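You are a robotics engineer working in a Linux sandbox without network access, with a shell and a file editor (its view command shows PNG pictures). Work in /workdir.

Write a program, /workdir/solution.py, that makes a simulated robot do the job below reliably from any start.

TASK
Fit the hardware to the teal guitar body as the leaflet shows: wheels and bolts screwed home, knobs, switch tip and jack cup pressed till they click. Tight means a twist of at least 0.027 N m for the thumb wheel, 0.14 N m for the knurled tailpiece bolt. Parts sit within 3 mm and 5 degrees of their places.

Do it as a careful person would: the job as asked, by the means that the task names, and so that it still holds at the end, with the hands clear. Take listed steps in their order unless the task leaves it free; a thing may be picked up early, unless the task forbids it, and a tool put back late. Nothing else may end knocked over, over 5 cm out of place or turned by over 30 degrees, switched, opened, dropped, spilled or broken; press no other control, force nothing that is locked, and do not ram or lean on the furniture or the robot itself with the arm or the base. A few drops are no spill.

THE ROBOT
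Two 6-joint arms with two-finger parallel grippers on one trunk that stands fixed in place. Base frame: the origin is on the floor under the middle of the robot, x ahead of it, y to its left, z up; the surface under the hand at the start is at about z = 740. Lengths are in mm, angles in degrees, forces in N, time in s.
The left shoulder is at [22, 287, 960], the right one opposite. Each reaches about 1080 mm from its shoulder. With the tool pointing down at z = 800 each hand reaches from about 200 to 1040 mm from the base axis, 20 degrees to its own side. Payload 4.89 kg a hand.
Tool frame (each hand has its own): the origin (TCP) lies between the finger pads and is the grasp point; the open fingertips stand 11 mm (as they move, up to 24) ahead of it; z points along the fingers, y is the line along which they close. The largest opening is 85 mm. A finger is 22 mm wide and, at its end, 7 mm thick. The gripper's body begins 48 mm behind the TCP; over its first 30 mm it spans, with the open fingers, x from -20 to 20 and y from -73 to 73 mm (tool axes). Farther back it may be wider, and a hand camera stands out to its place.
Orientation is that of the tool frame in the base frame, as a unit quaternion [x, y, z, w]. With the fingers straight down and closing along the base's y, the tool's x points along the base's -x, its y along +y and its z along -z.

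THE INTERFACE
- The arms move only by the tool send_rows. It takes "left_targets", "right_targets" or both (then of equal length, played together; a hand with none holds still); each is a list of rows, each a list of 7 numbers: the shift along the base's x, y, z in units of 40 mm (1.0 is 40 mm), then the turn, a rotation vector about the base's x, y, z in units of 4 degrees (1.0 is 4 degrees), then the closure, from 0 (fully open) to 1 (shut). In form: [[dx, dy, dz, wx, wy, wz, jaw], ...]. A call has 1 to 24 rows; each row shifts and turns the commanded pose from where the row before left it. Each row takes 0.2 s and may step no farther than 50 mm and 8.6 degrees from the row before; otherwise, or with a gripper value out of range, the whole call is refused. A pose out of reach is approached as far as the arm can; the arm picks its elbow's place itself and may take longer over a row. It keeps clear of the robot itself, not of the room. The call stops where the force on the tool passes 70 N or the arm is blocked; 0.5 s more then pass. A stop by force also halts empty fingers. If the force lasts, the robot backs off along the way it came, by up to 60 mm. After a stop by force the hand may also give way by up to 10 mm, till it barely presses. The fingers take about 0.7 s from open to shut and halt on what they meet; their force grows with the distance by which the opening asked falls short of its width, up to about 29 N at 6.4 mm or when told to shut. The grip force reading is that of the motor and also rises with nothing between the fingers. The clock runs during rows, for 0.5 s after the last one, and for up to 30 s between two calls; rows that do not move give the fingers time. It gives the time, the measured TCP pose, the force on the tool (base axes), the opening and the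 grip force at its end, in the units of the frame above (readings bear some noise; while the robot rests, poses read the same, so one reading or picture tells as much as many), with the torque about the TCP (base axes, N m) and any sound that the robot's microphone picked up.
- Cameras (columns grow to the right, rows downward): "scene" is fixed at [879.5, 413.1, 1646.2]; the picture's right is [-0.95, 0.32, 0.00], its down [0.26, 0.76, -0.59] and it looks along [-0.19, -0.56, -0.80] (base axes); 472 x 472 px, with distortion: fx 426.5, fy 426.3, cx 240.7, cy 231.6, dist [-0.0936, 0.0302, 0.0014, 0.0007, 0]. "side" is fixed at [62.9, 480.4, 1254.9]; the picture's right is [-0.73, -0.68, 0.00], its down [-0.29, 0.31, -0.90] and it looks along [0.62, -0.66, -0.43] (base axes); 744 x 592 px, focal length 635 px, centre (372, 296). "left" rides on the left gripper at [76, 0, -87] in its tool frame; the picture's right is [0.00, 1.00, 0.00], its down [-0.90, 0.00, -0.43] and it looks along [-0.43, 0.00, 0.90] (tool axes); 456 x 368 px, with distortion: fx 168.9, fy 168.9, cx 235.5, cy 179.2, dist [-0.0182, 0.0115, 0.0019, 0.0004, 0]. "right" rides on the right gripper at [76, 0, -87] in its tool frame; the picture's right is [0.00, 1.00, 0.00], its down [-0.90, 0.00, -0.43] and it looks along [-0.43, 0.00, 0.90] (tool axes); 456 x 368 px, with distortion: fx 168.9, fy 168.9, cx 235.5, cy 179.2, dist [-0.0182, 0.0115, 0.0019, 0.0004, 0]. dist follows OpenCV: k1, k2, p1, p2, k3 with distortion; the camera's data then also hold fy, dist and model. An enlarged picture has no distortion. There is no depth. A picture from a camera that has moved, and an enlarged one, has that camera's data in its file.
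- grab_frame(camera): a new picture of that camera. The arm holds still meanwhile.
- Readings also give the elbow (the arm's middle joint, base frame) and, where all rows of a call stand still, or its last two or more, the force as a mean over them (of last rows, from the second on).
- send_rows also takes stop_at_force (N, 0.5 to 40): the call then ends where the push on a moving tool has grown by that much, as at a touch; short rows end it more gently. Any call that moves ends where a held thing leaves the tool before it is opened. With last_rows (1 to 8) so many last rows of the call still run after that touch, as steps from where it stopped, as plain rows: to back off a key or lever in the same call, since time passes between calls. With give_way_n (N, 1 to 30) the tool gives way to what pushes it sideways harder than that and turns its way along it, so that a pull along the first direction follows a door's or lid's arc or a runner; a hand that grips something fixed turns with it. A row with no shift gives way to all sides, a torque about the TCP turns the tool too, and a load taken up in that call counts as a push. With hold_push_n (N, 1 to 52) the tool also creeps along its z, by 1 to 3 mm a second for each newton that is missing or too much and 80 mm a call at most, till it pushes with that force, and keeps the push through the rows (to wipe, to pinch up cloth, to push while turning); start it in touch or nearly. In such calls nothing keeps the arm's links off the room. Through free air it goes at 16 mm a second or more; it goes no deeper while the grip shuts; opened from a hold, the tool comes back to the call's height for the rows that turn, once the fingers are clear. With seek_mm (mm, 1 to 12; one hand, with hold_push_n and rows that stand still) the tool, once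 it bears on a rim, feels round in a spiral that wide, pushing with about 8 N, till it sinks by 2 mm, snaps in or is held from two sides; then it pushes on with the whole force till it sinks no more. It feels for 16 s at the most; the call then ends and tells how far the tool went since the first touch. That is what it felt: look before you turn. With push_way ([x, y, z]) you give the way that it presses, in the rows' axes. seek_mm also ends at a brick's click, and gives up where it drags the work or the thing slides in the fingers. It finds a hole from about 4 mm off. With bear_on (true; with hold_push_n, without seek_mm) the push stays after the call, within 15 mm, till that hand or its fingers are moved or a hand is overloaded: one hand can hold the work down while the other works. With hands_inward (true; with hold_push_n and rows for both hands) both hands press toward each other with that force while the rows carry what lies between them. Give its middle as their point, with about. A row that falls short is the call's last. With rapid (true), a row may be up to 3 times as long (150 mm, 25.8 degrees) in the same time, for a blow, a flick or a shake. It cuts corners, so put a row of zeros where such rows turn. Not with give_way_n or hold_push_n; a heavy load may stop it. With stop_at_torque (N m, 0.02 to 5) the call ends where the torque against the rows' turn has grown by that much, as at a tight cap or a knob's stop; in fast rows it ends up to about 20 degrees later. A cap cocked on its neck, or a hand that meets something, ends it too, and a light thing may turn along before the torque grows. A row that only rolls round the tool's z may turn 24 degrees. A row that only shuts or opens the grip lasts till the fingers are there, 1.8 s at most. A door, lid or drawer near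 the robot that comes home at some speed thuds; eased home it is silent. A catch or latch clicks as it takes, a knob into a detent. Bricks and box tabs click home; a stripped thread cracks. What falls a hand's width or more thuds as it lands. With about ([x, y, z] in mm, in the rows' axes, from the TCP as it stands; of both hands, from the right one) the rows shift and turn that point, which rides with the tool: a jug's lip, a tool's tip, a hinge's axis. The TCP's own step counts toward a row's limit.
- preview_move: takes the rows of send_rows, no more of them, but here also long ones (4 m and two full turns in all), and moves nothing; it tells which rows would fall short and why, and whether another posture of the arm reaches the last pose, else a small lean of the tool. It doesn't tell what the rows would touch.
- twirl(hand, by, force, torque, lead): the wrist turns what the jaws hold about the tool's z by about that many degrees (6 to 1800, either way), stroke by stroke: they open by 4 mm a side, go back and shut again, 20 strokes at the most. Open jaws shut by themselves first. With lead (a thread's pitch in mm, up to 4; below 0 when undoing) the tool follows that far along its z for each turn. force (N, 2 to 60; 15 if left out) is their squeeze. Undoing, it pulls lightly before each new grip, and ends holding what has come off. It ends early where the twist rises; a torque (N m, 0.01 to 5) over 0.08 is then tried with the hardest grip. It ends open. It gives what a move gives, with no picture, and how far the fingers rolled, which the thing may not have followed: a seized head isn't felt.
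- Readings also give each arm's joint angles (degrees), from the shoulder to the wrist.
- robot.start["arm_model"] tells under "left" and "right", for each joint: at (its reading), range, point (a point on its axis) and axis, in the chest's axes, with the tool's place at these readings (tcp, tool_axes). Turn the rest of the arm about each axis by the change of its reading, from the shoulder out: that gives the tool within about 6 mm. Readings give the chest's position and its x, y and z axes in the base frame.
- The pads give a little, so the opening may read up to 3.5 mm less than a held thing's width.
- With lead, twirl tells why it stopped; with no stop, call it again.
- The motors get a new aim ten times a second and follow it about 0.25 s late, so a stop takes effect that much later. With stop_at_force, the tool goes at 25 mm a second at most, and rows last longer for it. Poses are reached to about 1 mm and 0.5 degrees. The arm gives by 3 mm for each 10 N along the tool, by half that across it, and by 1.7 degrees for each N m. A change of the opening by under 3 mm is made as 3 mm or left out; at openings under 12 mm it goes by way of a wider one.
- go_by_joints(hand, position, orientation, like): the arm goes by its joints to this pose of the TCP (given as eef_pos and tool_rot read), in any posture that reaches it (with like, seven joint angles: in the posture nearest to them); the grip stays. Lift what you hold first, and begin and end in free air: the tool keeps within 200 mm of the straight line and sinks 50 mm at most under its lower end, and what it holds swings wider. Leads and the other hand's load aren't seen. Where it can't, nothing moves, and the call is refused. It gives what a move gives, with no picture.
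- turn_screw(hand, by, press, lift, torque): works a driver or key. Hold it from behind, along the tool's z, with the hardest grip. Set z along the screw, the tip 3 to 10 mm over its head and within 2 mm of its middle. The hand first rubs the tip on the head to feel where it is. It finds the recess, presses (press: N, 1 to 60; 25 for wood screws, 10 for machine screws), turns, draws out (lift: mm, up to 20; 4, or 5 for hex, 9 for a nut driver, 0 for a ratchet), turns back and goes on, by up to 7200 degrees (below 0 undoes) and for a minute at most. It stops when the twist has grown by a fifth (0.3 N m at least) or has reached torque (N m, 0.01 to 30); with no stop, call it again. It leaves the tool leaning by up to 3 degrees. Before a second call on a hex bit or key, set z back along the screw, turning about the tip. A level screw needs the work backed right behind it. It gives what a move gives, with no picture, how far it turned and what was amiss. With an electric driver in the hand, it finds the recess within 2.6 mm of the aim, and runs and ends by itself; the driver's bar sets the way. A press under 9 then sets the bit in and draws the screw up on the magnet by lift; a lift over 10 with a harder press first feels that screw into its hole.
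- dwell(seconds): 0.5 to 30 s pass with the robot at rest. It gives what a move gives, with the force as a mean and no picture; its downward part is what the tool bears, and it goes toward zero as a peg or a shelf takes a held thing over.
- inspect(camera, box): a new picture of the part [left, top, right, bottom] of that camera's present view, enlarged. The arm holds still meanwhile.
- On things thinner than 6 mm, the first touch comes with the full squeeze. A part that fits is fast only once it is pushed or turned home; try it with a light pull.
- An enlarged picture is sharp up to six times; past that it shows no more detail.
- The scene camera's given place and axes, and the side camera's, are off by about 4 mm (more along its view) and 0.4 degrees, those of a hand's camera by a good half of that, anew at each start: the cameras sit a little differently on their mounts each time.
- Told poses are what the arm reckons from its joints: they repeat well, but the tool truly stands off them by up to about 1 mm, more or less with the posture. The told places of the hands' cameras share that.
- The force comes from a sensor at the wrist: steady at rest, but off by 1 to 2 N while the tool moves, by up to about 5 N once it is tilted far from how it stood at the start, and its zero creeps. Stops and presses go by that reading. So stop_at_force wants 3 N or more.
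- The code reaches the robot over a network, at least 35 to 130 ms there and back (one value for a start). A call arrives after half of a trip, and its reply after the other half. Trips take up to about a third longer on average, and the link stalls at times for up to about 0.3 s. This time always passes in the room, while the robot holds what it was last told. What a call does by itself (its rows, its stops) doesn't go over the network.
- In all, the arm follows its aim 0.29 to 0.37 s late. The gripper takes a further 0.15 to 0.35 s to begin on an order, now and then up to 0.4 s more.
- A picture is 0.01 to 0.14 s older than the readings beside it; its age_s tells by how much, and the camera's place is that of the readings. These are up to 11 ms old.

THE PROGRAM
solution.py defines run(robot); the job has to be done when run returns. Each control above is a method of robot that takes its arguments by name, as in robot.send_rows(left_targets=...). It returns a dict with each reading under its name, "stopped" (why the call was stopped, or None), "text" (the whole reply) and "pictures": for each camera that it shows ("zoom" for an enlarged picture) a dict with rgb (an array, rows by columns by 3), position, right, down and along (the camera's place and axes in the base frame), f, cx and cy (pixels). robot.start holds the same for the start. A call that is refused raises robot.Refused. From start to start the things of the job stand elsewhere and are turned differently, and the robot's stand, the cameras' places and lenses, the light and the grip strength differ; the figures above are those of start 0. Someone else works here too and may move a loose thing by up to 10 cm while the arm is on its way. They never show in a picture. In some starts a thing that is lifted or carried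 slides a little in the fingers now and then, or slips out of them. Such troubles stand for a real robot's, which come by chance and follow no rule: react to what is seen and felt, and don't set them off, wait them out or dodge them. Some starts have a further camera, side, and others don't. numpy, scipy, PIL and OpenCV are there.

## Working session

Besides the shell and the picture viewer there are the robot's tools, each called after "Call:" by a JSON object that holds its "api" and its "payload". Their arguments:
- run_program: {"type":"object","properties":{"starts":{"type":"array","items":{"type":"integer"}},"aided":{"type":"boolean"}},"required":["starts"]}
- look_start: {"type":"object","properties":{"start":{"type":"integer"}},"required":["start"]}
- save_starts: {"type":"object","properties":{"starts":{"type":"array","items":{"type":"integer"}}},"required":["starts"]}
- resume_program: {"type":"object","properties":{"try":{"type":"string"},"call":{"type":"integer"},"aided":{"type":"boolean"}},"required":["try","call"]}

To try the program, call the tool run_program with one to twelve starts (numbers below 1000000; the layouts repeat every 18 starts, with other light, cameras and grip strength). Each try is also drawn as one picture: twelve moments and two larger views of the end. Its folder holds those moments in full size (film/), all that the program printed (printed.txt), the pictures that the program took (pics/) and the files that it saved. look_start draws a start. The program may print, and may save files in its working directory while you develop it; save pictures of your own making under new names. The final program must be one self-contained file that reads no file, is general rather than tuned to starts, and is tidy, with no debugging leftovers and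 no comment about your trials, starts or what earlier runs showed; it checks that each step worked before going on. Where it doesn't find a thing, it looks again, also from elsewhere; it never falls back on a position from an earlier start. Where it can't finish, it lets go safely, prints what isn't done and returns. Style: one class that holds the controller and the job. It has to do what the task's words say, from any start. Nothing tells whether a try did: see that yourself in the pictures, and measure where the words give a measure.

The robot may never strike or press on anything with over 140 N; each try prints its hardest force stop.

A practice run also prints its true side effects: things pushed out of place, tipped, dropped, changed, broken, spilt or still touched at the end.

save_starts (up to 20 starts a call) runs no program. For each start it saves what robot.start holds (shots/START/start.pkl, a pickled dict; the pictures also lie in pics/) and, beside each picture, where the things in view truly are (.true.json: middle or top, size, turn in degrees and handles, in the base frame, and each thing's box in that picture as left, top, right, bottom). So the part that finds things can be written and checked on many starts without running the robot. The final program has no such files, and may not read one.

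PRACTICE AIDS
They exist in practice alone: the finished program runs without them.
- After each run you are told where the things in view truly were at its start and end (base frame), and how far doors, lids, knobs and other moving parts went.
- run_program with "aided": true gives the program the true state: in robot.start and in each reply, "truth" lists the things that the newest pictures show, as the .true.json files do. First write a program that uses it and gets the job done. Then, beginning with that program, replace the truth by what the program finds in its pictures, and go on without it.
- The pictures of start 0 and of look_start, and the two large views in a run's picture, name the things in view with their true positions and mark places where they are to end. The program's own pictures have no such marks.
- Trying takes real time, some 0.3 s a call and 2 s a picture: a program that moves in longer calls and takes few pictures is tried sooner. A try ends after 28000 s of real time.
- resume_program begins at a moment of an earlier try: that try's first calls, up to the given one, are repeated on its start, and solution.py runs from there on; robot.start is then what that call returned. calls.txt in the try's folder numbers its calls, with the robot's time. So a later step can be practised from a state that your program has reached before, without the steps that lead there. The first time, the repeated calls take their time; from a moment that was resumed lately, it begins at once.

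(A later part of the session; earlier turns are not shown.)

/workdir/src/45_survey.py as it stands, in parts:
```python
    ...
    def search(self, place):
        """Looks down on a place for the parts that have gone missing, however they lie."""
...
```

```bash
cd /workdir && cat src/60_job.py; cat tmp/dev.py tmp/main_dev.py
```

```text
    # ---- the steps

    def lower(self, model, feel):
        """Lowers the held part onto its site; where it stops on the rim, feel has it feel for its way."""
        hand = self.hand
        depth = self.pose(hand)[2, 3] - self.foot() + model.release - 1.5
        self.sink(depth, 1.5, 4)
        self.debug("foot", model.name, self.foot())
        if model.release + 2.5 < self.foot() < model.entry - 1.5:
            self.sink(depth, 1.5, 8)
            self.debug("foot again", model.name, self.foot())
        elif feel and model.release + 2.5 < self.foot() < model.entry + 2.5:
            self.follow(hand, [], still=3, hold_push_n=6, seek_mm=3, push_way=[0, 0, -1])
            self.aim[hand] = self.pose(hand)
            self.debug("felt", model.name, self.foot())
        if not self.still_held():
            raise Trouble("it slipped out of the fingers")
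        if self.foot() > model.release + 2.5:
            return False
        if model.push:
            self.sink(depth + model.seat - model.release - 0.3 * model.push, 1.5, model.push)
            self.debug("pushed", self.foot(), self.clicked)
        return True

    def put_on(self, model, at, feature):
        """Brings a part to its site and lets it go there."""
        if not self.held:
            self.fetch(model, self.body @ frame((*at, 0)))
        self.clicked = False
        for feel in (False, True, True):
            self.bring(self.body @ frame((*at, 0)), feature)
            if self.lower(model, feel):
                part = self.held
                self.let_go()
                self.lose(part)
                return
        self.set_aside()
        raise Trouble("it does not go onto its site")

    def upright_over(self, point, width, opening, yaws=YAWS):
        """A hand and its upright pose with the fingertips at a point."""
        terrain = self.terrain()
        yaws = sorted(yaws, key=lambda yaw: abs(yaw - tool_angles(self.aim[self.hand])[0]))
        for hand, yaw in itertools.product(sorted(HANDS, key=lambda hand: hand != self.hand), yaws):
            tool = tool_pose(point + UP * fingertip(width), yaw)
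            if self.works_at(hand, terrain, tool, width, opening):
                return hand, tool
        raise Trouble("its site is out of reach")

    def on_site(self, model, at):
        """Looks at a site from above, in doubt from a second side too; gives the pose of the part that is on it, or None."""
        site, opening = self.body @ frame((*at, 0)), model.width + 6
        top = model.release if model.pitch or model.clicks else model.seat
        poses = [raised(site, height) for height in np.arange(model.seat, top + 5, 2.0)]
        for turn in (0, 60):
            yaws = [yaw for yaw in YAWS if abs(yaw - tool_angles(self.aim[self.hand])[0]) >= turn]
            hand, tool = self.upright_over(apply(site, UP * 52), opening, opening, yaws)
            self.travel(hand, tool, opening)
            view = self.look(hand, apply(raised(site, model.seat), model.points), 10, self.relief())
            pose, score = locate([view], model, poses, 5, (1, 1, 3, 0, 0, 1 * model.long))
            offset = (inv(site) @ pose)[:3, 3]
            self.debug("on site", model.name, offset, turn_between(site, pose)[2], score, view=view, fits=[(model, pose)])
            if score > model.clear and norm(offset[:2]) < model.slack and model.seat - 3 < offset[2] < top + 3:
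                return pose
            if score < model.clear - 0.2:
                break
        return None

    def tighten(self, model, idle):
        """Rolls the gripping fingers on in small steps; tells whether the part then bore its twist."""
        most = 0
        for _ in range(10):
            self.follow(self.hand, rolls(self.aim[self.hand], 3), still=2)
            most = max(most, self.state[self.hand + "_torque"][2] - idle)
            if most > model.twist + 0.07:
                break
        self.debug("tighten", most)
        return most > model.twist + 0.025

    def screw(self, model, pose):
        """Screws a part home in half turns. The open fingers go back above it, clear of its neighbours."""
        point = np.array([*pose[:2, 3], self.body[2, 3] + model.seat + model.hold - 5.2])
        hand, tool = self.upright_over(point, model.width, model.width + 5, [90 + wrap(heading(self.body[:3, 0]), 90)])
        self.travel(hand, raised(tool, 20), model.width + 5)
        for _ in range(int(2 * (model.release - model.seat) / model.pitch) + 6):
            if self.sink(tool[2, 3], 5, 4) and self.pose(hand)[2, 3] > tool[2, 3] + 2.5:
                raise Trouble("the fingers met something")
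            if abs(self.set_jaws(0) - model.width) > 3:
                raise Trouble("the fingers did not close on it")
            idle = self.state[hand + "_torque"][2]
            tight = self.follow(hand, rolls(self.aim[hand], 180), stop_at_torque=0.09) and self.tighten(model, idle)
            self.set_jaws(model.width + 5)
            above = raised(self.aim[hand], 13)
            if tight:
                return self.move(hand, above)
            self.follow(hand, [above, above] + rolls(above, tool_angles(above)[0] - tool_angles(tool)[0]))
            self.move(hand, raised(tool, 13), still=1)
        raise Trouble("it does not get tight")

    def press(self, model, pose):
        """Presses a part with the shut fingers, ever harder, till it clicks."""
        hand, tool = self.upright_over(apply(pose, UP * (model.height + 8)), 0, 0)
        self.set_jaws(0)
        self.travel(hand, tool, 0)
        home = self.body[2, 3] + model.seat + model.height + fingertip(0)
        for force in (18, 28, 38):
            self.sink(home - 0.3 * force - 3, 1.5, force)
            self.debug("press", force, self.pose(hand)[2, 3] - home, self.clicked)
            if self.clicked:
                return
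        if self.pose(hand)[2, 3] > home + 1:
            raise Trouble("it does not click home")

    def fit(self, model, at, feature, again):
        """One step of the leaflet. When it is tried again, the part may be on its site already."""
        self.clicked, pose = False, None
        if again and not self.held:
            pose = self.on_site(model, at)
            if pose is None and self.fitted and self.fitted[-1][1] is TAILPIECE and self.on_site(TAILPIECE, (0, 0)) is None:
                self.last_seen = apply(self.body, self.fitted.pop()[0])
                raise Trouble("the tailpiece has shifted")
        if pose is None:
            self.put_on(model, at, feature)
            pose = self.on_site(model, at)
        if pose is None:
            raise Trouble("it is not on its site")
        if model.pitch:
            self.screw(model, pose)
        if model.clicks and not self.clicked:
            self.press(model, pose)
        if model.pitch or model.clicks:
            pose = self.on_site(model, at)
            if pose is None or pose[2, 3] > self.body[2, 3] + model.seat + 2.5:
                raise Trouble("it is not home")
        self.fitted.append(((*at, model.seat), model))
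        self.last_seen, self.doubtful, self.failed = None, [], []

    def get_clear(self):
        """Gets the hand away from the work after something has failed."""
        if self.held and not self.still_held():
            self.held.pose = self.pose(self.hand)
            self.lose(self.held)
        if not self.held and self.closure[self.hand] == 1:
            self.set_jaws(self.state[self.hand + "_width"] + 6)
        if self.pose(self.hand)[2, 3] < self.body[2, 3] + 120:
            self.rise(40)

    def recover(self, attempt):
        self.get_clear()
        self.find_body()
        if self.held and attempt > 1:
            self.set_aside()

    # ---- the job

    def get_ready(self):
        if self.body is None:
            self.glimpse_body()
        self.find_body()
        self.mat = raised(self.body, MAT_HEIGHT - BODY_HEIGHT)
        self.find_bounds()
        for hand in HANDS[::-1]:
            if hand not in self.calibrated:
                self.calibrate(hand)
        self.survey(LOOKOUTS)
        if self.tray is None:
            self.loose = []
            self.survey(MORE_LOOKOUTS + LOOKOUTS)
        self.ready = True

    def work(self):
        """Takes the steps in their order, each with several attempts."""
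        attempt = failures = 0
        while len(self.fitted) < len(STEPS):
            try:
                if not self.ready:
                    self.get_ready()
                    attempt = 0
                self.debug("=== step", STEPS[len(self.fitted)][0].name, attempt)
                if attempt:
                    self.recover(attempt)
                self.fit(*STEPS[len(self.fitted)], again=attempt > 0)
                attempt = 0
            except (Trouble, self.robot.Refused) as trouble:
                self.debug("TROUBLE", str(trouble))
                attempt, failures = attempt + 1, failures + 1
                if attempt == ATTEMPTS or failures == 4 * ATTEMPTS:
                    raise

    def let_go_safely(self):
        """Puts down what is still held: on a spare place, or else on whatever is under it."""
        with suppress(Trouble, self.robot.Refused):
            self.get_clear()
            if self.held:
                self.set_aside()
        if self.held:
            self.sink(TABLE, 3, 3)
            self.let_go()

    def run(self):
        try:
            self.work()
        except (Trouble, self.robot.Refused) as trouble:
            left = [model.name for model, _, _ in STEPS[len(self.fitted):]]
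            print(f"Stopped at the {left[0]}: {trouble}. Not done: {', '.join(left)}.")
            if self.hand:
                self.let_go_safely()
        for hand in sorted(HANDS, key=lambda hand: hand != self.hand):
            with suppress(Trouble, self.robot.Refused):
                self.park(hand)


import pickle, time
np.set_printoptions(suppress=True, linewidth=220, precision=2)


class Spy:
    def __init__(s, robot):
        s.r = robot; s.start = robot.start; s.Refused = robot.Refused; s.f = open('log.txt', 'w'); s.t0 = time.time(); s.n = 0; s.truth = robot.start.get('truth')

    def __getattr__(s, name):
        def call(**kw):
            if s.n >= MAXCALLS or time.time() - s.t0 > MAXTIME: raise KeyboardInterrupt
            t0 = time.time(); r = getattr(s.r, name)(**kw); s.n += 1; t0 = time.time() - t0
            if r.get('truth'): s.truth = r['truth']
            if 'time' in r and name != 'grab_frame':
                h = kw.get('hand') or ('left' if 'left_targets' in kw else 'right')
                rows = kw.get(h + '_targets'); o = {k: v for k, v in kw.items() if 'targets' not in k and k != 'hand'}
                P = frame(r[h + '_eef_pos']); P[:3, :3] = Rotation.from_quat(r[h + '_tool_rot']).as_matrix()
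                extra = [l for l in r['text'].split('\n') if l.strip() and not l.startswith(('left_', 'right_', 'chest', 'time', 'truth', 'left joints', 'right joints'))]
                print(f"  #{s.n} t{r['time']:.0f}/{t0:.0f} {h[0]} {name if not rows else len(rows)} {o or ''} {r[h+'_eef_pos']} {tool_angles(P).round(1).tolist()} F{r[h+'_force']} Tz{r[h+'_torque'][2]} w{r[h+'_width']} g{r[h+'_grasp_force']} {' | '.join(l[:150].replace(' hand): the force on the tool changed by as much as was asked; the commanded pose now lies on the row', 'F')[:(30 if 'force on the tool changed' in l else 150)] for l in extra)}", file=s.f, flush=True)
            return r
        return call


NAMES = {id(v): k for k, v in globals().items() if isinstance(v, SimpleNamespace)}


class Dev(Fitter):
    def __init__(s, robot, resume=None):
        s.shots = []; s.n0 = 0
        if not resume: return Fitter.__init__(s, Spy(robot))
        p = pickle.Unpickler(open(resume, 'rb')); p.persistent_load = lambda k: globals()[k]
        d, start = p.load(); s.robot = Spy(robot); s.robot.start = {**robot.start, **start}
        Fitter.__init__(s, s.robot); vars(s).update(d); s.bounds = np.maximum(s.terrain(), 756) + 28; s.ready = True; s.n0 = int(resume.split('snap_')[1][:-4])

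    def debug(s, *a, view=None, views=(), fits=()):
        tag = ''
        if a[0] == '=== step':
            with open(f'snap_{s.robot.n + s.n0}.pkl', 'wb') as f:
                p = pickle.Pickler(f); p.persistent_id = lambda o: NAMES.get(id(o))
                p.dump(({k: v for k, v in vars(s).items() if k not in ('robot', 'state', 'shots', 'solved', 'n0', 'get_ready', 'rng', 'dropped', 'troubles', 'bounds')}, {k: s.robot.start[k] for k in ('pictures', 'arm_model')}))
            a += (f'call {s.robot.n + s.n0}',); s.dump()
        for view in [view] if view is not None else views:
            tag = f'[{len(s.shots)}]'
            s.shots.append(dict(name=' '.join(x for x in a[:2] if isinstance(x, str)), rgb=view.rgb, pose=view.pose, focal=view.focal, centre=view.centre, screens=view.screens, n=s.robot.n, things=[(p, NAMES[id(m)]) for p, m in s.standing()], world=(s.body, s.mat, s.tray, s.leaflet, s.table_end), fitted=[(at, NAMES[id(m)]) for at, m in s.fitted], loose=[(q.pose, NAMES[id(q.model)]) for q in s.loose],
                                fits=[([k for k, v in globals().items() if v is m][0], p) for m, p in fits], truth=s.robot.truth, tool=s.pose(s.hand) if s.hand else None))
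        print(tag, *[round(x, 2) if isinstance(x, float) else x for x in a], file=s.robot.f, flush=True)

    def fit(s, model, at, feature, again):
        if len(s.fitted) >= STOP: raise KeyboardInterrupt
        if len(s.fitted) in SKIP:
            s.skipped = getattr(s, 'skipped', []) + [model]; s.fitted.append(((*at, -40), SimpleNamespace(**vars(model)))); NAMES[id(s.fitted[-1][1])] = NAMES[id(model)]; return
        try: Fitter.fit(s, model, at, feature, again)
        except Trouble as trouble:
            if 'on purpose' not in str(trouble):
                print('T', model.name[:12], str(trouble)[:32]); s.troubles = getattr(s, 'troubles', 0) + (3 if 'nowhere' in str(trouble) else 1)
                if s.troubles >= MAXTROUBLE: s.debug('TROUBLE', str(trouble)); raise KeyboardInterrupt
            raise

    def travel(s, hand, target, opening=None):
        if not hasattr(s, 'rng'): s.rng = np.random.default_rng(int(abs(s.aim['right'][0, 3]) * 1000) + SEED); s.dropped = set()
        key = len(s.fitted)
        if s.held and key not in s.dropped and lean(s.held.pose) < 10 and s.rng.random() < DROP.get(s.held.model.name, DROP.get('all', 0)) and norm((target - s.aim[hand])[:2, 3]) > 60 and (way := s.route(hand, target)):
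            s.dropped.add(key)
            if s.rng.random() < TUMBLE: s.tumble(hand)
            poses = legs([s.aim[hand], *way], 32); k = int(s.rng.integers(1, len(poses)))
            poses = [s.aim[hand]] + poses[:k + 4]
            rows = [[*map(float, np.r_[(b - a)[:3, 3] / 40, turn_between(a, b) / 4]), 1.0 if i < k else closure_for(s.held.width + 14)] for i, (a, b) in enumerate(zip(poses, poses[1:]))]
            rows += [[0] * 6 + rows[-1][6:]] * 3
            for j in range(len(rows) % 24 - 24 if len(rows) % 24 else 0, len(rows), 24): s.note(s.robot.send_rows(**{hand + '_targets': rows[max(j, 0):j + 24]}))
            s.aim[hand] = s.pose(hand); s.closure[hand] = rows[-1][6]; s.held.pose = s.pose(hand); s.debug('DROPPED', s.held.model.name, s.pose(hand)[:3, 3]); s.lose(s.held)
            raise Trouble('dropped on purpose')
        Fitter.travel(s, hand, target, opening)

    def tumble(s, hand):
        part, ter = s.held, s.terrain(s.held, 3)
        for _ in range(200):
            at = apply(s.body, (s.rng.uniform(-150, 200), s.rng.uniform(-380, 200), 30))
            T = upright(at, s.rng.uniform(-80, 80)) @ frame(turn=(0, 0 if part.model.long else s.rng.uniform(-30, 70), 0)) @ frame(turn=(s.rng.choice([-1, 1]) * s.rng.uniform(50, 75), 0, 0)) @ frame(turn=(0, 180, 0))
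            T = raised(T, 4 - clearance(ter, np.vstack([apply(T, hand_points(part.width, part.width + 30)), apply(T @ part.in_hand, part.model.points)])))
            if T[2, 3] - ground(ter, T[:3, 3]) < 65 and T[2, 3] < 860 and s.reaches(hand, T) and s.route(hand, T):
                Fitter.travel(s, hand, T); s.set_jaws(part.width + 25); s.move(hand, T @ frame(-UP * 40)); part.pose = T; s.debug('DROPPED tumbling', part.model.name, T[:3, 3]); s.lose(part)
                raise Trouble('dropped on purpose')

    def dump(s):
        pickle.dump(s.shots, open('shots.pkl', 'wb'))



def run(robot):
    s = Dev(robot, RESUME)
    try:
        s.run()
    except KeyboardInterrupt:
        print('stop after', len(s.fitted))
    except Exception as e:
        import traceback
        print('CRASH', repr(e)[:100]); traceback.print_exc(file=s.robot.f)
    s.robot.f.flush(); s.dump()
```

```bash
cd /workdir && cat tmp/lg.sh tmp/ev.sh; grep -n "TROUBLE" runs/033_start245/log.txt; grep -n "" runs/033_start245/log.txt | sed -n '/call 109/,+60p' | cut -c1-230
```

```text
#!/bin/bash
# lg.sh run [from-pattern] [to-pattern]
grep -v -e '^  #' -e '^    ' -e ' enter' -e '^ tray' -e 'holes' runs/$1*/log.txt | sed -n "/${2:-.}/,/${3:-XXXX}/p" | sed 's/np.float64//g; s/  */ /g' | cut -c1-${W:-150}
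#!/bin/bash
W=${W:-140} tmp/lg.sh $1 "$2" "$3" | grep -e DROPPED -e TROUBLE -e examine -e "=== step" -e slide -e plan -e sight $4 | grep -v "on purpose" | uniq
167: TROUBLE the fingers did not close on it
519: TROUBLE it is nowhere to be seen
605: TROUBLE it lies too awkwardly
644: TROUBLE it slipped out of the fingers
153: === step thumb wheel 0 call 109
154: plan left [18.81 25.    0.  ] [795.28 126.43 786.61] 34.0 False 0.0
155:  #110 t209/3 r 12  [399.7, -358.1, 999.4] [-0.0, -0.1, 0.3] F[-0.5, 0.3, -0.6] Tz0.0 w41.0 g0.1 
156:  #111 t212/3 l 15  [794.7, 126.4, 831.1] [19.2, 25.0, 0.2] F[0.6, 0.3, 0.1] Tz-0.01 w33.8 g0.0 
157:    off [-0.58 -0.03 -0.51] [0.2  0.09 0.24]
158:[27] sight thumb wheel [0.15 0.93 0.21] 26.87 0.74
159:  #113 t214/1 l 2  [796.3, 127.7, 801.0] [19.1, 26.6, 0.6] F[1.2, -0.3, 1.1] Tz-0.03 w33.8 g0.1 
160:  #114 t216/2 l 5 {'stop_at_force': 5} [796.4, 128.0, 786.7] [19.1, 26.6, 0.6] F[0.9, 0.2, 0.9] Tz0.01 w33.8 g0.1 
161:  #115 t217/2 l 1  [799.4, 125.5, 792.9] [18.6, 26.2, -0.2] F[6.8, -4.9, 11.3] Tz0.13 w6.5 g36.0 
162:  #116 t220/5 l 1  [800.5, 123.7, 793.8] [18.6, 26.0, -0.9] F[0.5, 0.1, 0.7] Tz-0.02 w14.0 g0.1 
163:  #117 t221/2 l 3 {'stop_at_force': 5} [796.2, 127.5, 782.4] [18.9, 26.6, 0.6] F[0.8, -0.1, 1.3] Tz-0.01 w14.0 g0.0 stopped in row 3 (leftF's line
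164:  #118 t222/1 l 1  [796.6, 127.4, 783.3] [18.9, 26.6, 0.6] F[0.9, -0.1, 1.0] Tz-0.03 w14.0 g0.0 
165:  #119 t224/2 l 1  [796.8, 126.9, 783.6] [18.9, 26.7, 0.5] F[1.3, -2.7, 1.3] Tz0.03 w4.7 g34.4 
166:  #120 t225/2 l 1  [796.1, 127.7, 783.8] [18.9, 26.7, 0.5] F[0.7, 0.1, 0.8] Tz0.0 w33.8 g0.0 
167: TROUBLE the fingers did not close on it
168: === step thumb wheel 1 call 120
169:  #121 t226/2 l 3  [796.6, 127.7, 823.5] [18.9, 26.5, 0.6] F[0.7, 0.6, 0.5] Tz-0.02 w33.8 g0.0 
170:  #122 t230/3 l 14  [475.3, 423.5, 999.5] [0.2, 0.5, 1.3] F[0.0, 0.0, 0.0] Tz-0.01 w33.8 g0.1 
171:  #123 t234/4 r 14  [787.5, -172.7, 1095.1] [0.0, 0.0, 0.1] F[-0.8, -0.3, -0.4] Tz0.0 w85.3 g0.0 
172:    off [-0.62 -0.14 -0.32] [0.11 0.   0.  ]
173:[28] body [-0.15 -1.11  0.62] 0.2 0.71 0.82
174:  #125 t239/4 r 9  [723.4, -121.7, 859.9] [0.0, 0.1, 0.1] F[-0.4, 0.5, -0.6] Tz0.02 w26.3 g0.1 
175:    off [ 0.02 -0.13 -0.4 ] [0.11 0.11 0.  ]
176:[29] on site thumb wheel [ 2.86 -5.35  3.26] 0.0 0.05
177:  #127 t242/3 r 12  [399.3, -358.1, 1000.0] [0.0, 0.0, 0.2] F[-0.3, 0.7, -1.0] Tz-0.01 w26.3 g0.1 
178:  #128 t246/4 l 14  [810.7, 129.2, 1069.5] [0.3, 0.5, 1.1] F[-0.3, 0.0, -0.1] Tz-0.02 w85.3 g0.0 
179:    off [-4.98  3.69 -0.77] [1.15 0.46 0.34]
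180:[30] survey [790.67 125.74 740.  ]
181:  #133 t248/1 l 2  [815.2, 144.9, 1070.7] [-0.2, 0.0, 0.2] F[-0.5, -0.3, 0.2] Tz-0.02 w85.3 g0.1 
182:    off [0.74 0.46 0.43] [ 0.23  0.   -0.23]
183:[31] survey [789.45 144.67 740.  ]
184:  #138 t252/2 l 5  [870.1, 105.2, 1059.4] [-0.2, -20.1, 0.3] F[-0.9, 0.1, -0.4] Tz-0.03 w85.3 g0.1 
185:    off [-0.03  0.16  0.49] [ 0.25 -0.15 -0.07]
186:[32] survey [959.59 105.26 740.  ]
187:  #143 t256/3 l 8  [634.0, 104.0, 1070.2] [-0.1, 0.2, 0.1] F[0.1, 0.3, 0.3] Tz-0.01 w85.3 g0.1 
188:    off [-0.6   0.19 -0.07] [ 0.11  0.23 -0.11]
189:[33] survey [609.59 104.03 740.  ]
190:  #148 t260/3 l 9  [683.7, 374.4, 1070.7] [-0.1, -0.2, -0.1] F[0.0, -0.2, 0.1] Tz0.0 w85.3 g0.1 
191:    off [0.05 0.42 0.43] [-0.11 -0.23 -0.11]
192:[34] survey [658.64 374.21 740.  ]
193:  #153 t265/4 l 11  [654.7, 516.6, 857.3] [-60.0, 0.1, 0.2] F[0.1, -0.1, 0.3] Tz0.0 w85.3 g0.0 
194:    off [ 0.54  0.26 -0.16] [ 0.2  -0.11 -0.  ]
195:  #155 t270/5 l 21  [655.0, 508.9, 857.2] [59.8, -0.1, 0.2] F[-0.2, 0.3, 0.3] Tz-0.02 w85.3 g0.1 
196:    off [ 0.44  0.08 -0.26] [ 0.2   0.11 -0.16]
197:[36] examine thumb wheel [660.9  515.41 739.85] 1.4 0.31 0.39 0.99
198:  #157 t277/5 l 21  [605.3, 478.5, 862.5] [-59.6, -0.2, -0.0] F[0.0, -0.2, -0.1] Tz-0.02 w85.3 g0.1 
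199:    off [-0.36  0.36 -0.06] [-0.16 -0.04  0.41]
200:  #159 t282/3 l 21  [605.8, 470.6, 862.5] [59.9, -0.1, -0.1] F[0.4, -0.1, 0.1] Tz0.0 w85.3 g0.1 
201:    off [-0.25 -0.02 -0.06] [ 0.06 -0.1  -0.1 ]
202:[38] examine thumb wheel [610.66 473.12 745.28] 163.12 0.14 0.0 0.76
203:  #161 t287/3 l 13  [925.3, 374.5, 1069.5] [0.2, -10.0, -0.0] F[-1.0, 0.5, -0.1] Tz-0.03 w85.3 g0.0 
204:    off [-0.62 -0.54 -0.1 ] [-0.02  0.02  0.23]
205:[39] survey [958.64 375.26 740.  ]
206:  #166 t292/3 l 11  [973.7, 454.0, 858.7] [-60.2, -15.0, -0.1] F[-0.5, 0.0, 0.5] Tz0.04 w85.3 g0.1 
207:    off [0.35 0.28 0.5 ] [-0.06  0.03 -0.17]
208:  #168 t297/4 l 21  [972.7, 395.9, 858.5] [60.0, -15.0, 0.1] F[-0.4, 0.2, 0.2] Tz-0.04 w85.3 g0.0 
209:    off [-1.05 -0.02  0.3 ] [0.06 0.05 0.02]
210:[41] examine thumb wheel [973.29 439.06 750.48] 105.02 0.06 0.41 0.85
211:  #170 t303/5 l 21  [925.1, 479.6, 863.1] [-59.7, 0.1, 0.2] F[0.4, -0.8, 0.4] Tz-0.01 w85.3 g0.1 
212:    off [-0.03 -0.1   0.06] [ 0.2  -0.11  0.25]
213:  #172 t309/5 l 21  [925.1, 471.7, 863.0] [59.9, -0.2, 0.1] F[-0.4, -0.1, 0.3] Tz-0.01 w85.3 g0.0 
```

```bash
cd /workdir && cat tmp/shots.py; python tmp/shots.py 033_start245 3 1.0 27 30 31; W=170 tmp/lg.sh 033_start245 "call 109" "call 3[0-9][0-9]" | grep -v "^\[[0-9]*\] survey" | head -90
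```

```text
exec(open('/workdir/tmp/lib.py').read())
TOP_HOLE = shape([], [(dot(), 4.5, 13)], 0.5)
def load(d): return pickle.load(open(glob.glob(f'runs/{d}*/shots.pkl')[0],'rb'))
def view_of(e): return make_view(dict(rgb=e['rgb'],f=e['focal'],cx=e['centre'][0],cy=e['centre'][1]),e['pose'],e['screens'])
if __name__=='__main__':
    S=load(sys.argv[1]); n=int(sys.argv[2]); k=float(sys.argv[3]); ids=[]
    for a in sys.argv[4:] or ['0-999']:
        if a[0].isdigit(): b=a.split('-'); ids+=[i for i in range(int(b[0]),int(b[-1])+1) if i<len(S)]
        else: ids+=[i for i,e in enumerate(S) if a in e['name']]
    ims=[]
    for i in ids:
        e=S[i]; v=view_of(e); im=cv2.resize(v.rgb,None,fx=k,fy=k,interpolation=cv2.INTER_CUBIC)
        for m,p in e['fits']: draw(v,globals()[m],p,im,k)
        cv2.putText(im,f"{i} {e['name']}",(3,14),0,.5,(255,255,0),1); ims.append(im)
    sheet(ims,'tmp/a.png',n)
 === step thumb wheel 0 call 109
 plan left [18.81 25. 0. ] [795.28 126.43 786.61] 34.0 False 0.0
[27] sight thumb wheel [0.15 0.93 0.21] 26.87 0.74
 TROUBLE the fingers did not close on it
 === step thumb wheel 1 call 120
[28] body [-0.15 -1.11 0.62] 0.2 0.71 0.82
[29] on site thumb wheel [ 2.86 -5.35 3.26] 0.0 0.05
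[36] examine thumb wheel [660.9 515.41 739.85] 1.4 0.31 0.39 0.99
[38] examine thumb wheel [610.66 473.12 745.28] 163.12 0.14 0.0 0.76
[41] examine thumb wheel [973.29 439.06 750.48] 105.02 0.06 0.41 0.85
[43] examine thumb wheel [926.52 476.95 753.41] 76.71 0.18 0.45 0.82
[46] examine thumb wheel [905.11 13.85 745.5 ] 0.0 0.0 0.0 1.04
[49] examine thumb wheel [ 447.77 -151.6 753.14] 91.54 0.0 0.0 0.93
[52] examine thumb wheel [ 725.96 -281.46 799.27] 108.21 0.15 0.3 1.37
[54] examine thumb wheel [ 547.42 -454.01 754.2 ] 110.7 0.0 0.34 0.92
[56] examine thumb wheel [ 797.46 -265.25 806.11] 78.0 0.07 0.49 0.81
[59] examine thumb wheel [ 852.29 -256.72 797.13] 133.81 0.0 0.0 1.31
[61] examine thumb wheel [ 753.33 -308.08 778.06] 150.83 0.01 0.0 1.2
[63] examine thumb wheel [ 753.57 -355.38 779.1 ] 148.9 0.01 0.0 0.88
[66] examine thumb wheel [ 689.9 -310.19 789.79] 164.72 0.0 0.0 1.17
[68] examine thumb wheel [ 684.31 -339.05 798.17] 111.04 0.0 0.34 1.03
[70] examine thumb wheel [ 681.21 -298.04 792.86] 164.56 0.0 0.0 0.9
 plan left [0. 0. 0.] [780.38 170.32 788.4 ] 34.0 True 0.0
[71] sight thumb wheel [-0.46 0.32 0.21] 0.0 0.78
[72] hold thumb wheel [ 0.3 -0.31 -0.07] [-2.21 -0.37 0. ] 0.78
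[73] site [-0.09 2.12 0. ] 0.0 0.8
 foot thumb wheel 7.36
[74] on site thumb wheel [-0.24 2.07 7.54] 0.0 0.66
 tighten 0.15
[75] on site thumb wheel [-0.27 2.16 3.4 ] 0.0 0.62
 === step thumb wheel 0 call 333
```

View /workdir/tmp/a.png

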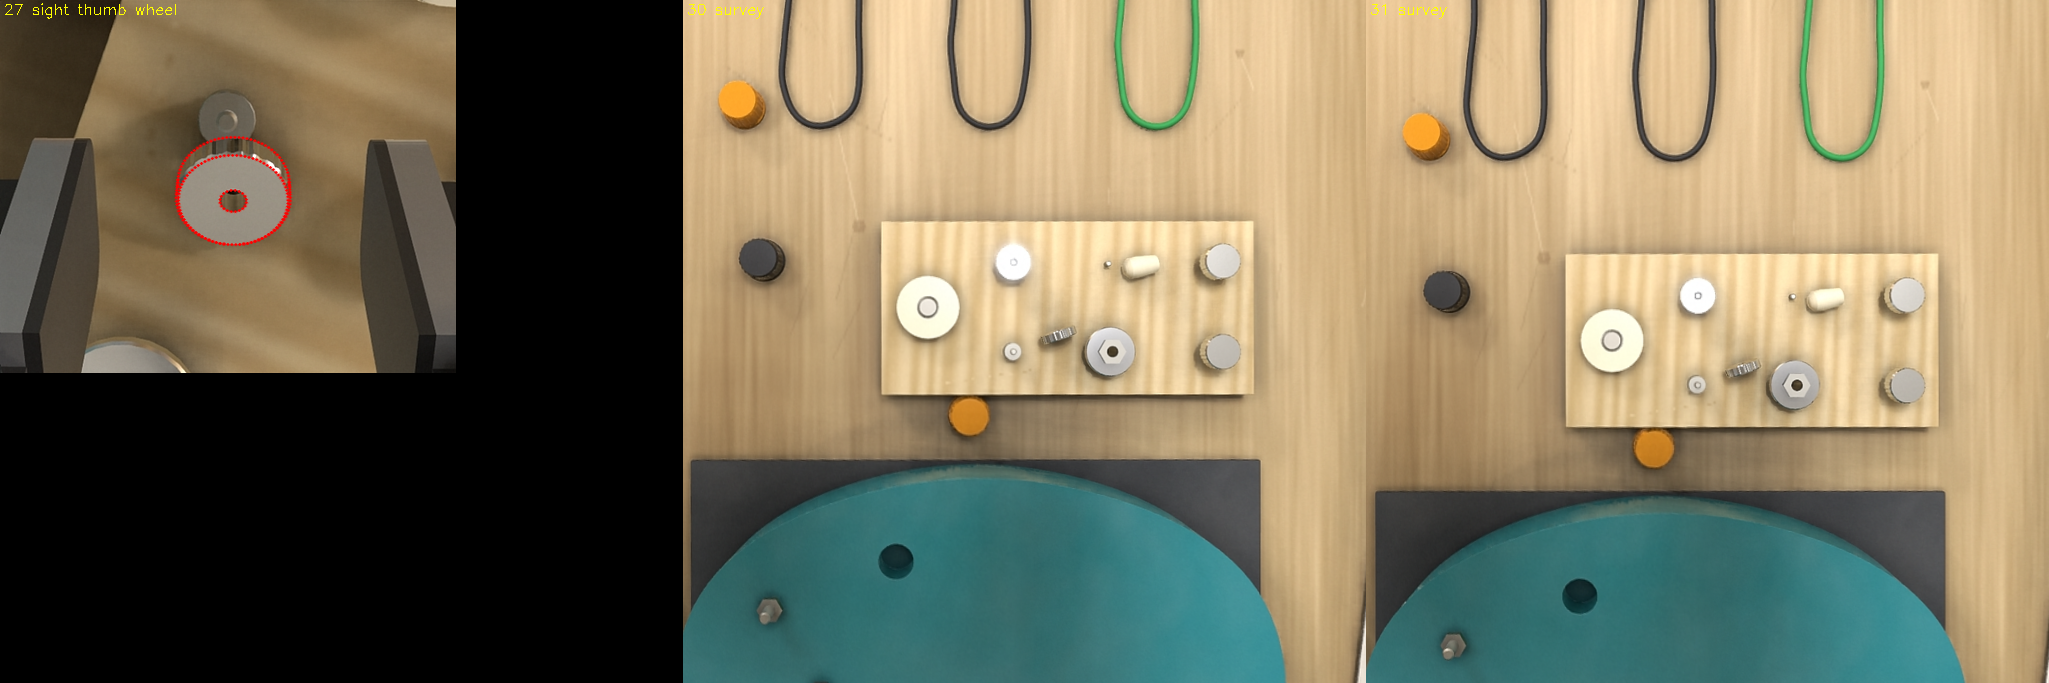

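```bash
cd /workdir && for f in runs/0[0-3]*/log.txt; do python - "$f" <<'E'
import sys,re
L=open(sys.argv[1]).read().split('\n')
for i,l in enumerate(L):
    m=re.search(r'sight thumb wheel \[(.*?)\] ([\d.]+) ([\d.]+)',l)
    if m and 15<float(m.group(2))<40:
        pl=[x for x in L[max(0,i-6):i] if 'plan' in x]
        print(sys.argv[1][5:18], m.group(1), m.group(2), pl[-1][:60] if pl else '')
        for x in L[i+1:i+6]:
            if ' g3' in x or ' g2' in x or 'TROUBLE' in x: print('      ',x[:150]); break
E
done
```

```text
023_start103/ 0.44 0.77 0.21 27.88  plan left [61.52 25.   -0.  ] [686.53 133.25 786.41] 34.0 F
         #124 t233/2 l 1  [685.8, 136.3, 792.8] [61.7, 24.8, -3.7] F[-2.8, 4.7, 13.8] Tz0.0 w7.2 g36.4 
032_start229/  0.29 -0.18  0.18 27.89  plan left [61.67 25.    0.  ] [686.6  135.31 786.47] 34.0 F
         #100 t183/3 l 1  [685.9, 135.9, 786.6] [61.8, 25.1, -4.0] F[0.4, -0.4, 1.8] Tz0.0 w19.5 g36.9 
033_start240/ -1.   -0.01 -0.2  25.47  plan right [-73.57 -25.    -0.  ] [725.45  37.08 786.51] 34
         #102 t200/3 r 1  [725.7, 37.5, 786.3] [-73.5, -25.8, -1.7] F[0.3, -0.3, 0.2] Tz0.0 w19.5 g28.0 
033_start245/ 0.15 0.93 0.21 26.87  plan left [18.81 25.    0.  ] [795.28 126.43 786.61] 34.0 F
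         #115 t217/2 l 1  [799.4, 125.5, 792.9] [18.6, 26.2, -0.2] F[6.8, -4.9, 11.3] Tz0.13 w6.5 g36.0 
033_start247/ -8.39 13.99  0.02 26.94  plan left [61.73 25.   -0.  ] [687.07 134.32 786.54] 34.0 F
        TROUBLE it is no longer there
```

```bash
cd /workdir && W=170 tmp/lg.sh 033_start247 "step thumb wheel 0" "step bridge" | grep -v "^\[[0-9]*\] survey" | head -50; python tmp/shots.py 033_start247 4 1.0 "sight thumb" "examine thumb" "hold thumb"
```

```text
 === step thumb wheel 0 call 118
 plan left [61.73 25. -0. ] [687.07 134.32 786.54] 34.0 False 0.0
[31] sight thumb wheel [-8.39 13.99 0.02] 26.94 0.0
 TROUBLE it is no longer there
 === step thumb wheel 1 call 121
[32] body [0.26 0.15 1.13] 0.22 0.75 0.77
[33] on site thumb wheel [ 0.86 -5.31 3.78] -0.0 0.03
[36] examine thumb wheel [722.04 168.96 758.5 ] 0.0 0.6 0.68 1.91
 plan left [0. 0. 0.] [680.23 169.55 788.38] 34.0 True 0.0
[37] sight thumb wheel [-0.45 0.32 0.26] 0.0 0.72
[38] hold thumb wheel [-0.04 0.14 0.04] [ 0.18 -0.22 -0. ] 0.77
[39] site [ 0.53 0.05 -0.04] -0.0 0.76
 foot thumb wheel 7.59
[40] on site thumb wheel [-0.27 -0.02 7.8 ] -0.0 0.6
 tighten 0.14
[41] on site thumb wheel [0.15 0.32 3.95] -0.0 0.6
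 === step thumb wheel 0 call 226
 plan left [0. 0. 0.] [722.04 168.96 780.39] 34.0 True 0.0
[42] sight thumb wheel [-0.24 0.01 0.37] 0.0 0.74
[43] hold thumb wheel [-0.07 0.16 0.01] [-0.06 -0.13 -0. ] 0.77
[44] site [ 0.19 -0.39 0.01] -0.0 0.67
 foot thumb wheel 7.78
[45] on site thumb wheel [-0.06 -0.07 7.95] -0.0 0.62
 tighten 0.16
[46] on site thumb wheel [-0.38 -0.53 4.06] -0.0 0.75
 === step bridge 0 call 329
```

View /workdir/tmp/a.png

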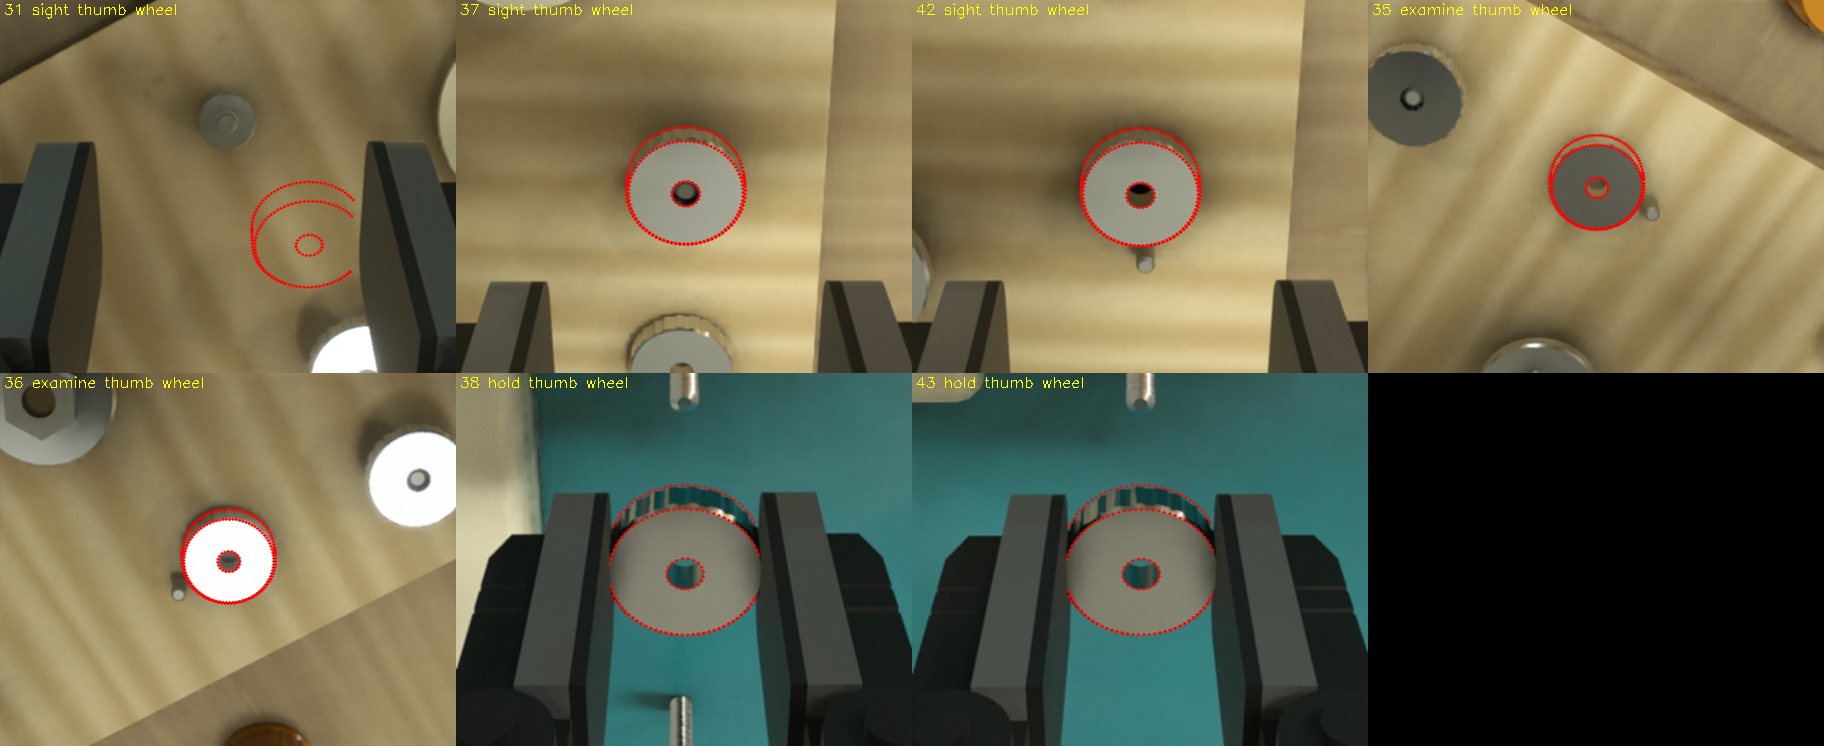

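```bash
cd /workdir && rm -rf tmp/src_033 && cp -r src tmp/src_033 && cat tmp/ed.py tmp/rs.sh tmp/off.py tmp/t15.py
```

```text
def sub(p,a,b):
    p='/workdir/src/'+p; s=open(p).read(); assert s.count(a)>=1,(p,a); open(p,'w').write(s.replace(a,b))
def between(p,a,b,new):
    p='/workdir/src/'+p; s=open(p).read(); i=s.index(a); j=s.index(b,i) if b else len(s); open(p,'w').write(s[:i]+new+s[j:])
#!/bin/bash
./build.sh /workdir/runs/$1/snap_$2.pkl
import glob,pickle,sys,os
exec("".join(open(f).read() for f in sorted(glob.glob("/workdir/src/*.py"))+["/workdir/tmp/dev.py"]))
def snap(run,call=None,step=None):
    d=glob.glob(f'/workdir/runs/{run}*')[0]
    if call is None: call=int([l for l in open(d+'/log.txt') if '=== step '+step in l][0].split()[-1])
    p=pickle.Unpickler(open(f'{d}/snap_{call}.pkl','rb')); p.persistent_load=lambda k: globals()[k]
    v,start=p.load(); s=Fitter.__new__(Fitter); vars(s).update(v); s.solved={}; s.failed=[]; s.doubtful=[]; s.robot=SimpleNamespace(start=start)
    s.state={'chest position':[0,0,960],'right_width':85,'left_width':85}
    for h in HANDS: s.state[h+'_eef_pos']=s.aim[h][:3,3]; s.state[h+'_tool_rot']=Rotation.from_matrix(s.aim[h][:3,:3]).as_quat()
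    s.bounds=np.maximum(s.terrain(),756)+28
    s.debug=lambda *a,**k: print(*a)
    return s
exec(open('/workdir/tmp/t1.py').read().split("if __name__")[0])
from multiprocessing import Pool
import io,contextlib
def job(d):
    r=d[5:]; out=io.StringIO()
    with contextlib.redirect_stdout(out):
        call=min(int(f.split('_')[-1][:-4]) for f in glob.glob(d+'/snap_*.pkl'))
        s=snap(r,call); s.hand='right'
        for h in HANDS: s.aim[h]=s.home(h)
        for model,at,_ in STEPS:
            ps=[p for p in s.loose if p.model is model]; site=s.body@frame((*at,0))
            if not ps: print('   NONE missing',model.name); s.fitted.append(((*at,model.seat),model)); continue
            p=min(ps,key=lambda p:norm((p.pose-site)[:2,3])); chain(s,p,site); s.loose=[q for q in s.loose if q is not p]; s.fitted.append(((*at,model.seat),model))
    L=out.getvalue().splitlines()
    return r,len(L),[l for l in L if 'NONE' in l]
if __name__=='__main__':
    ds=[d for d in sorted(sum((glob.glob('runs/'+a+'*') for a in sys.argv[1:]),[])) if glob.glob(d+'/snap_*.pkl')]
    for r in Pool(2).imap(job,ds): print(*r,flush=True)
```

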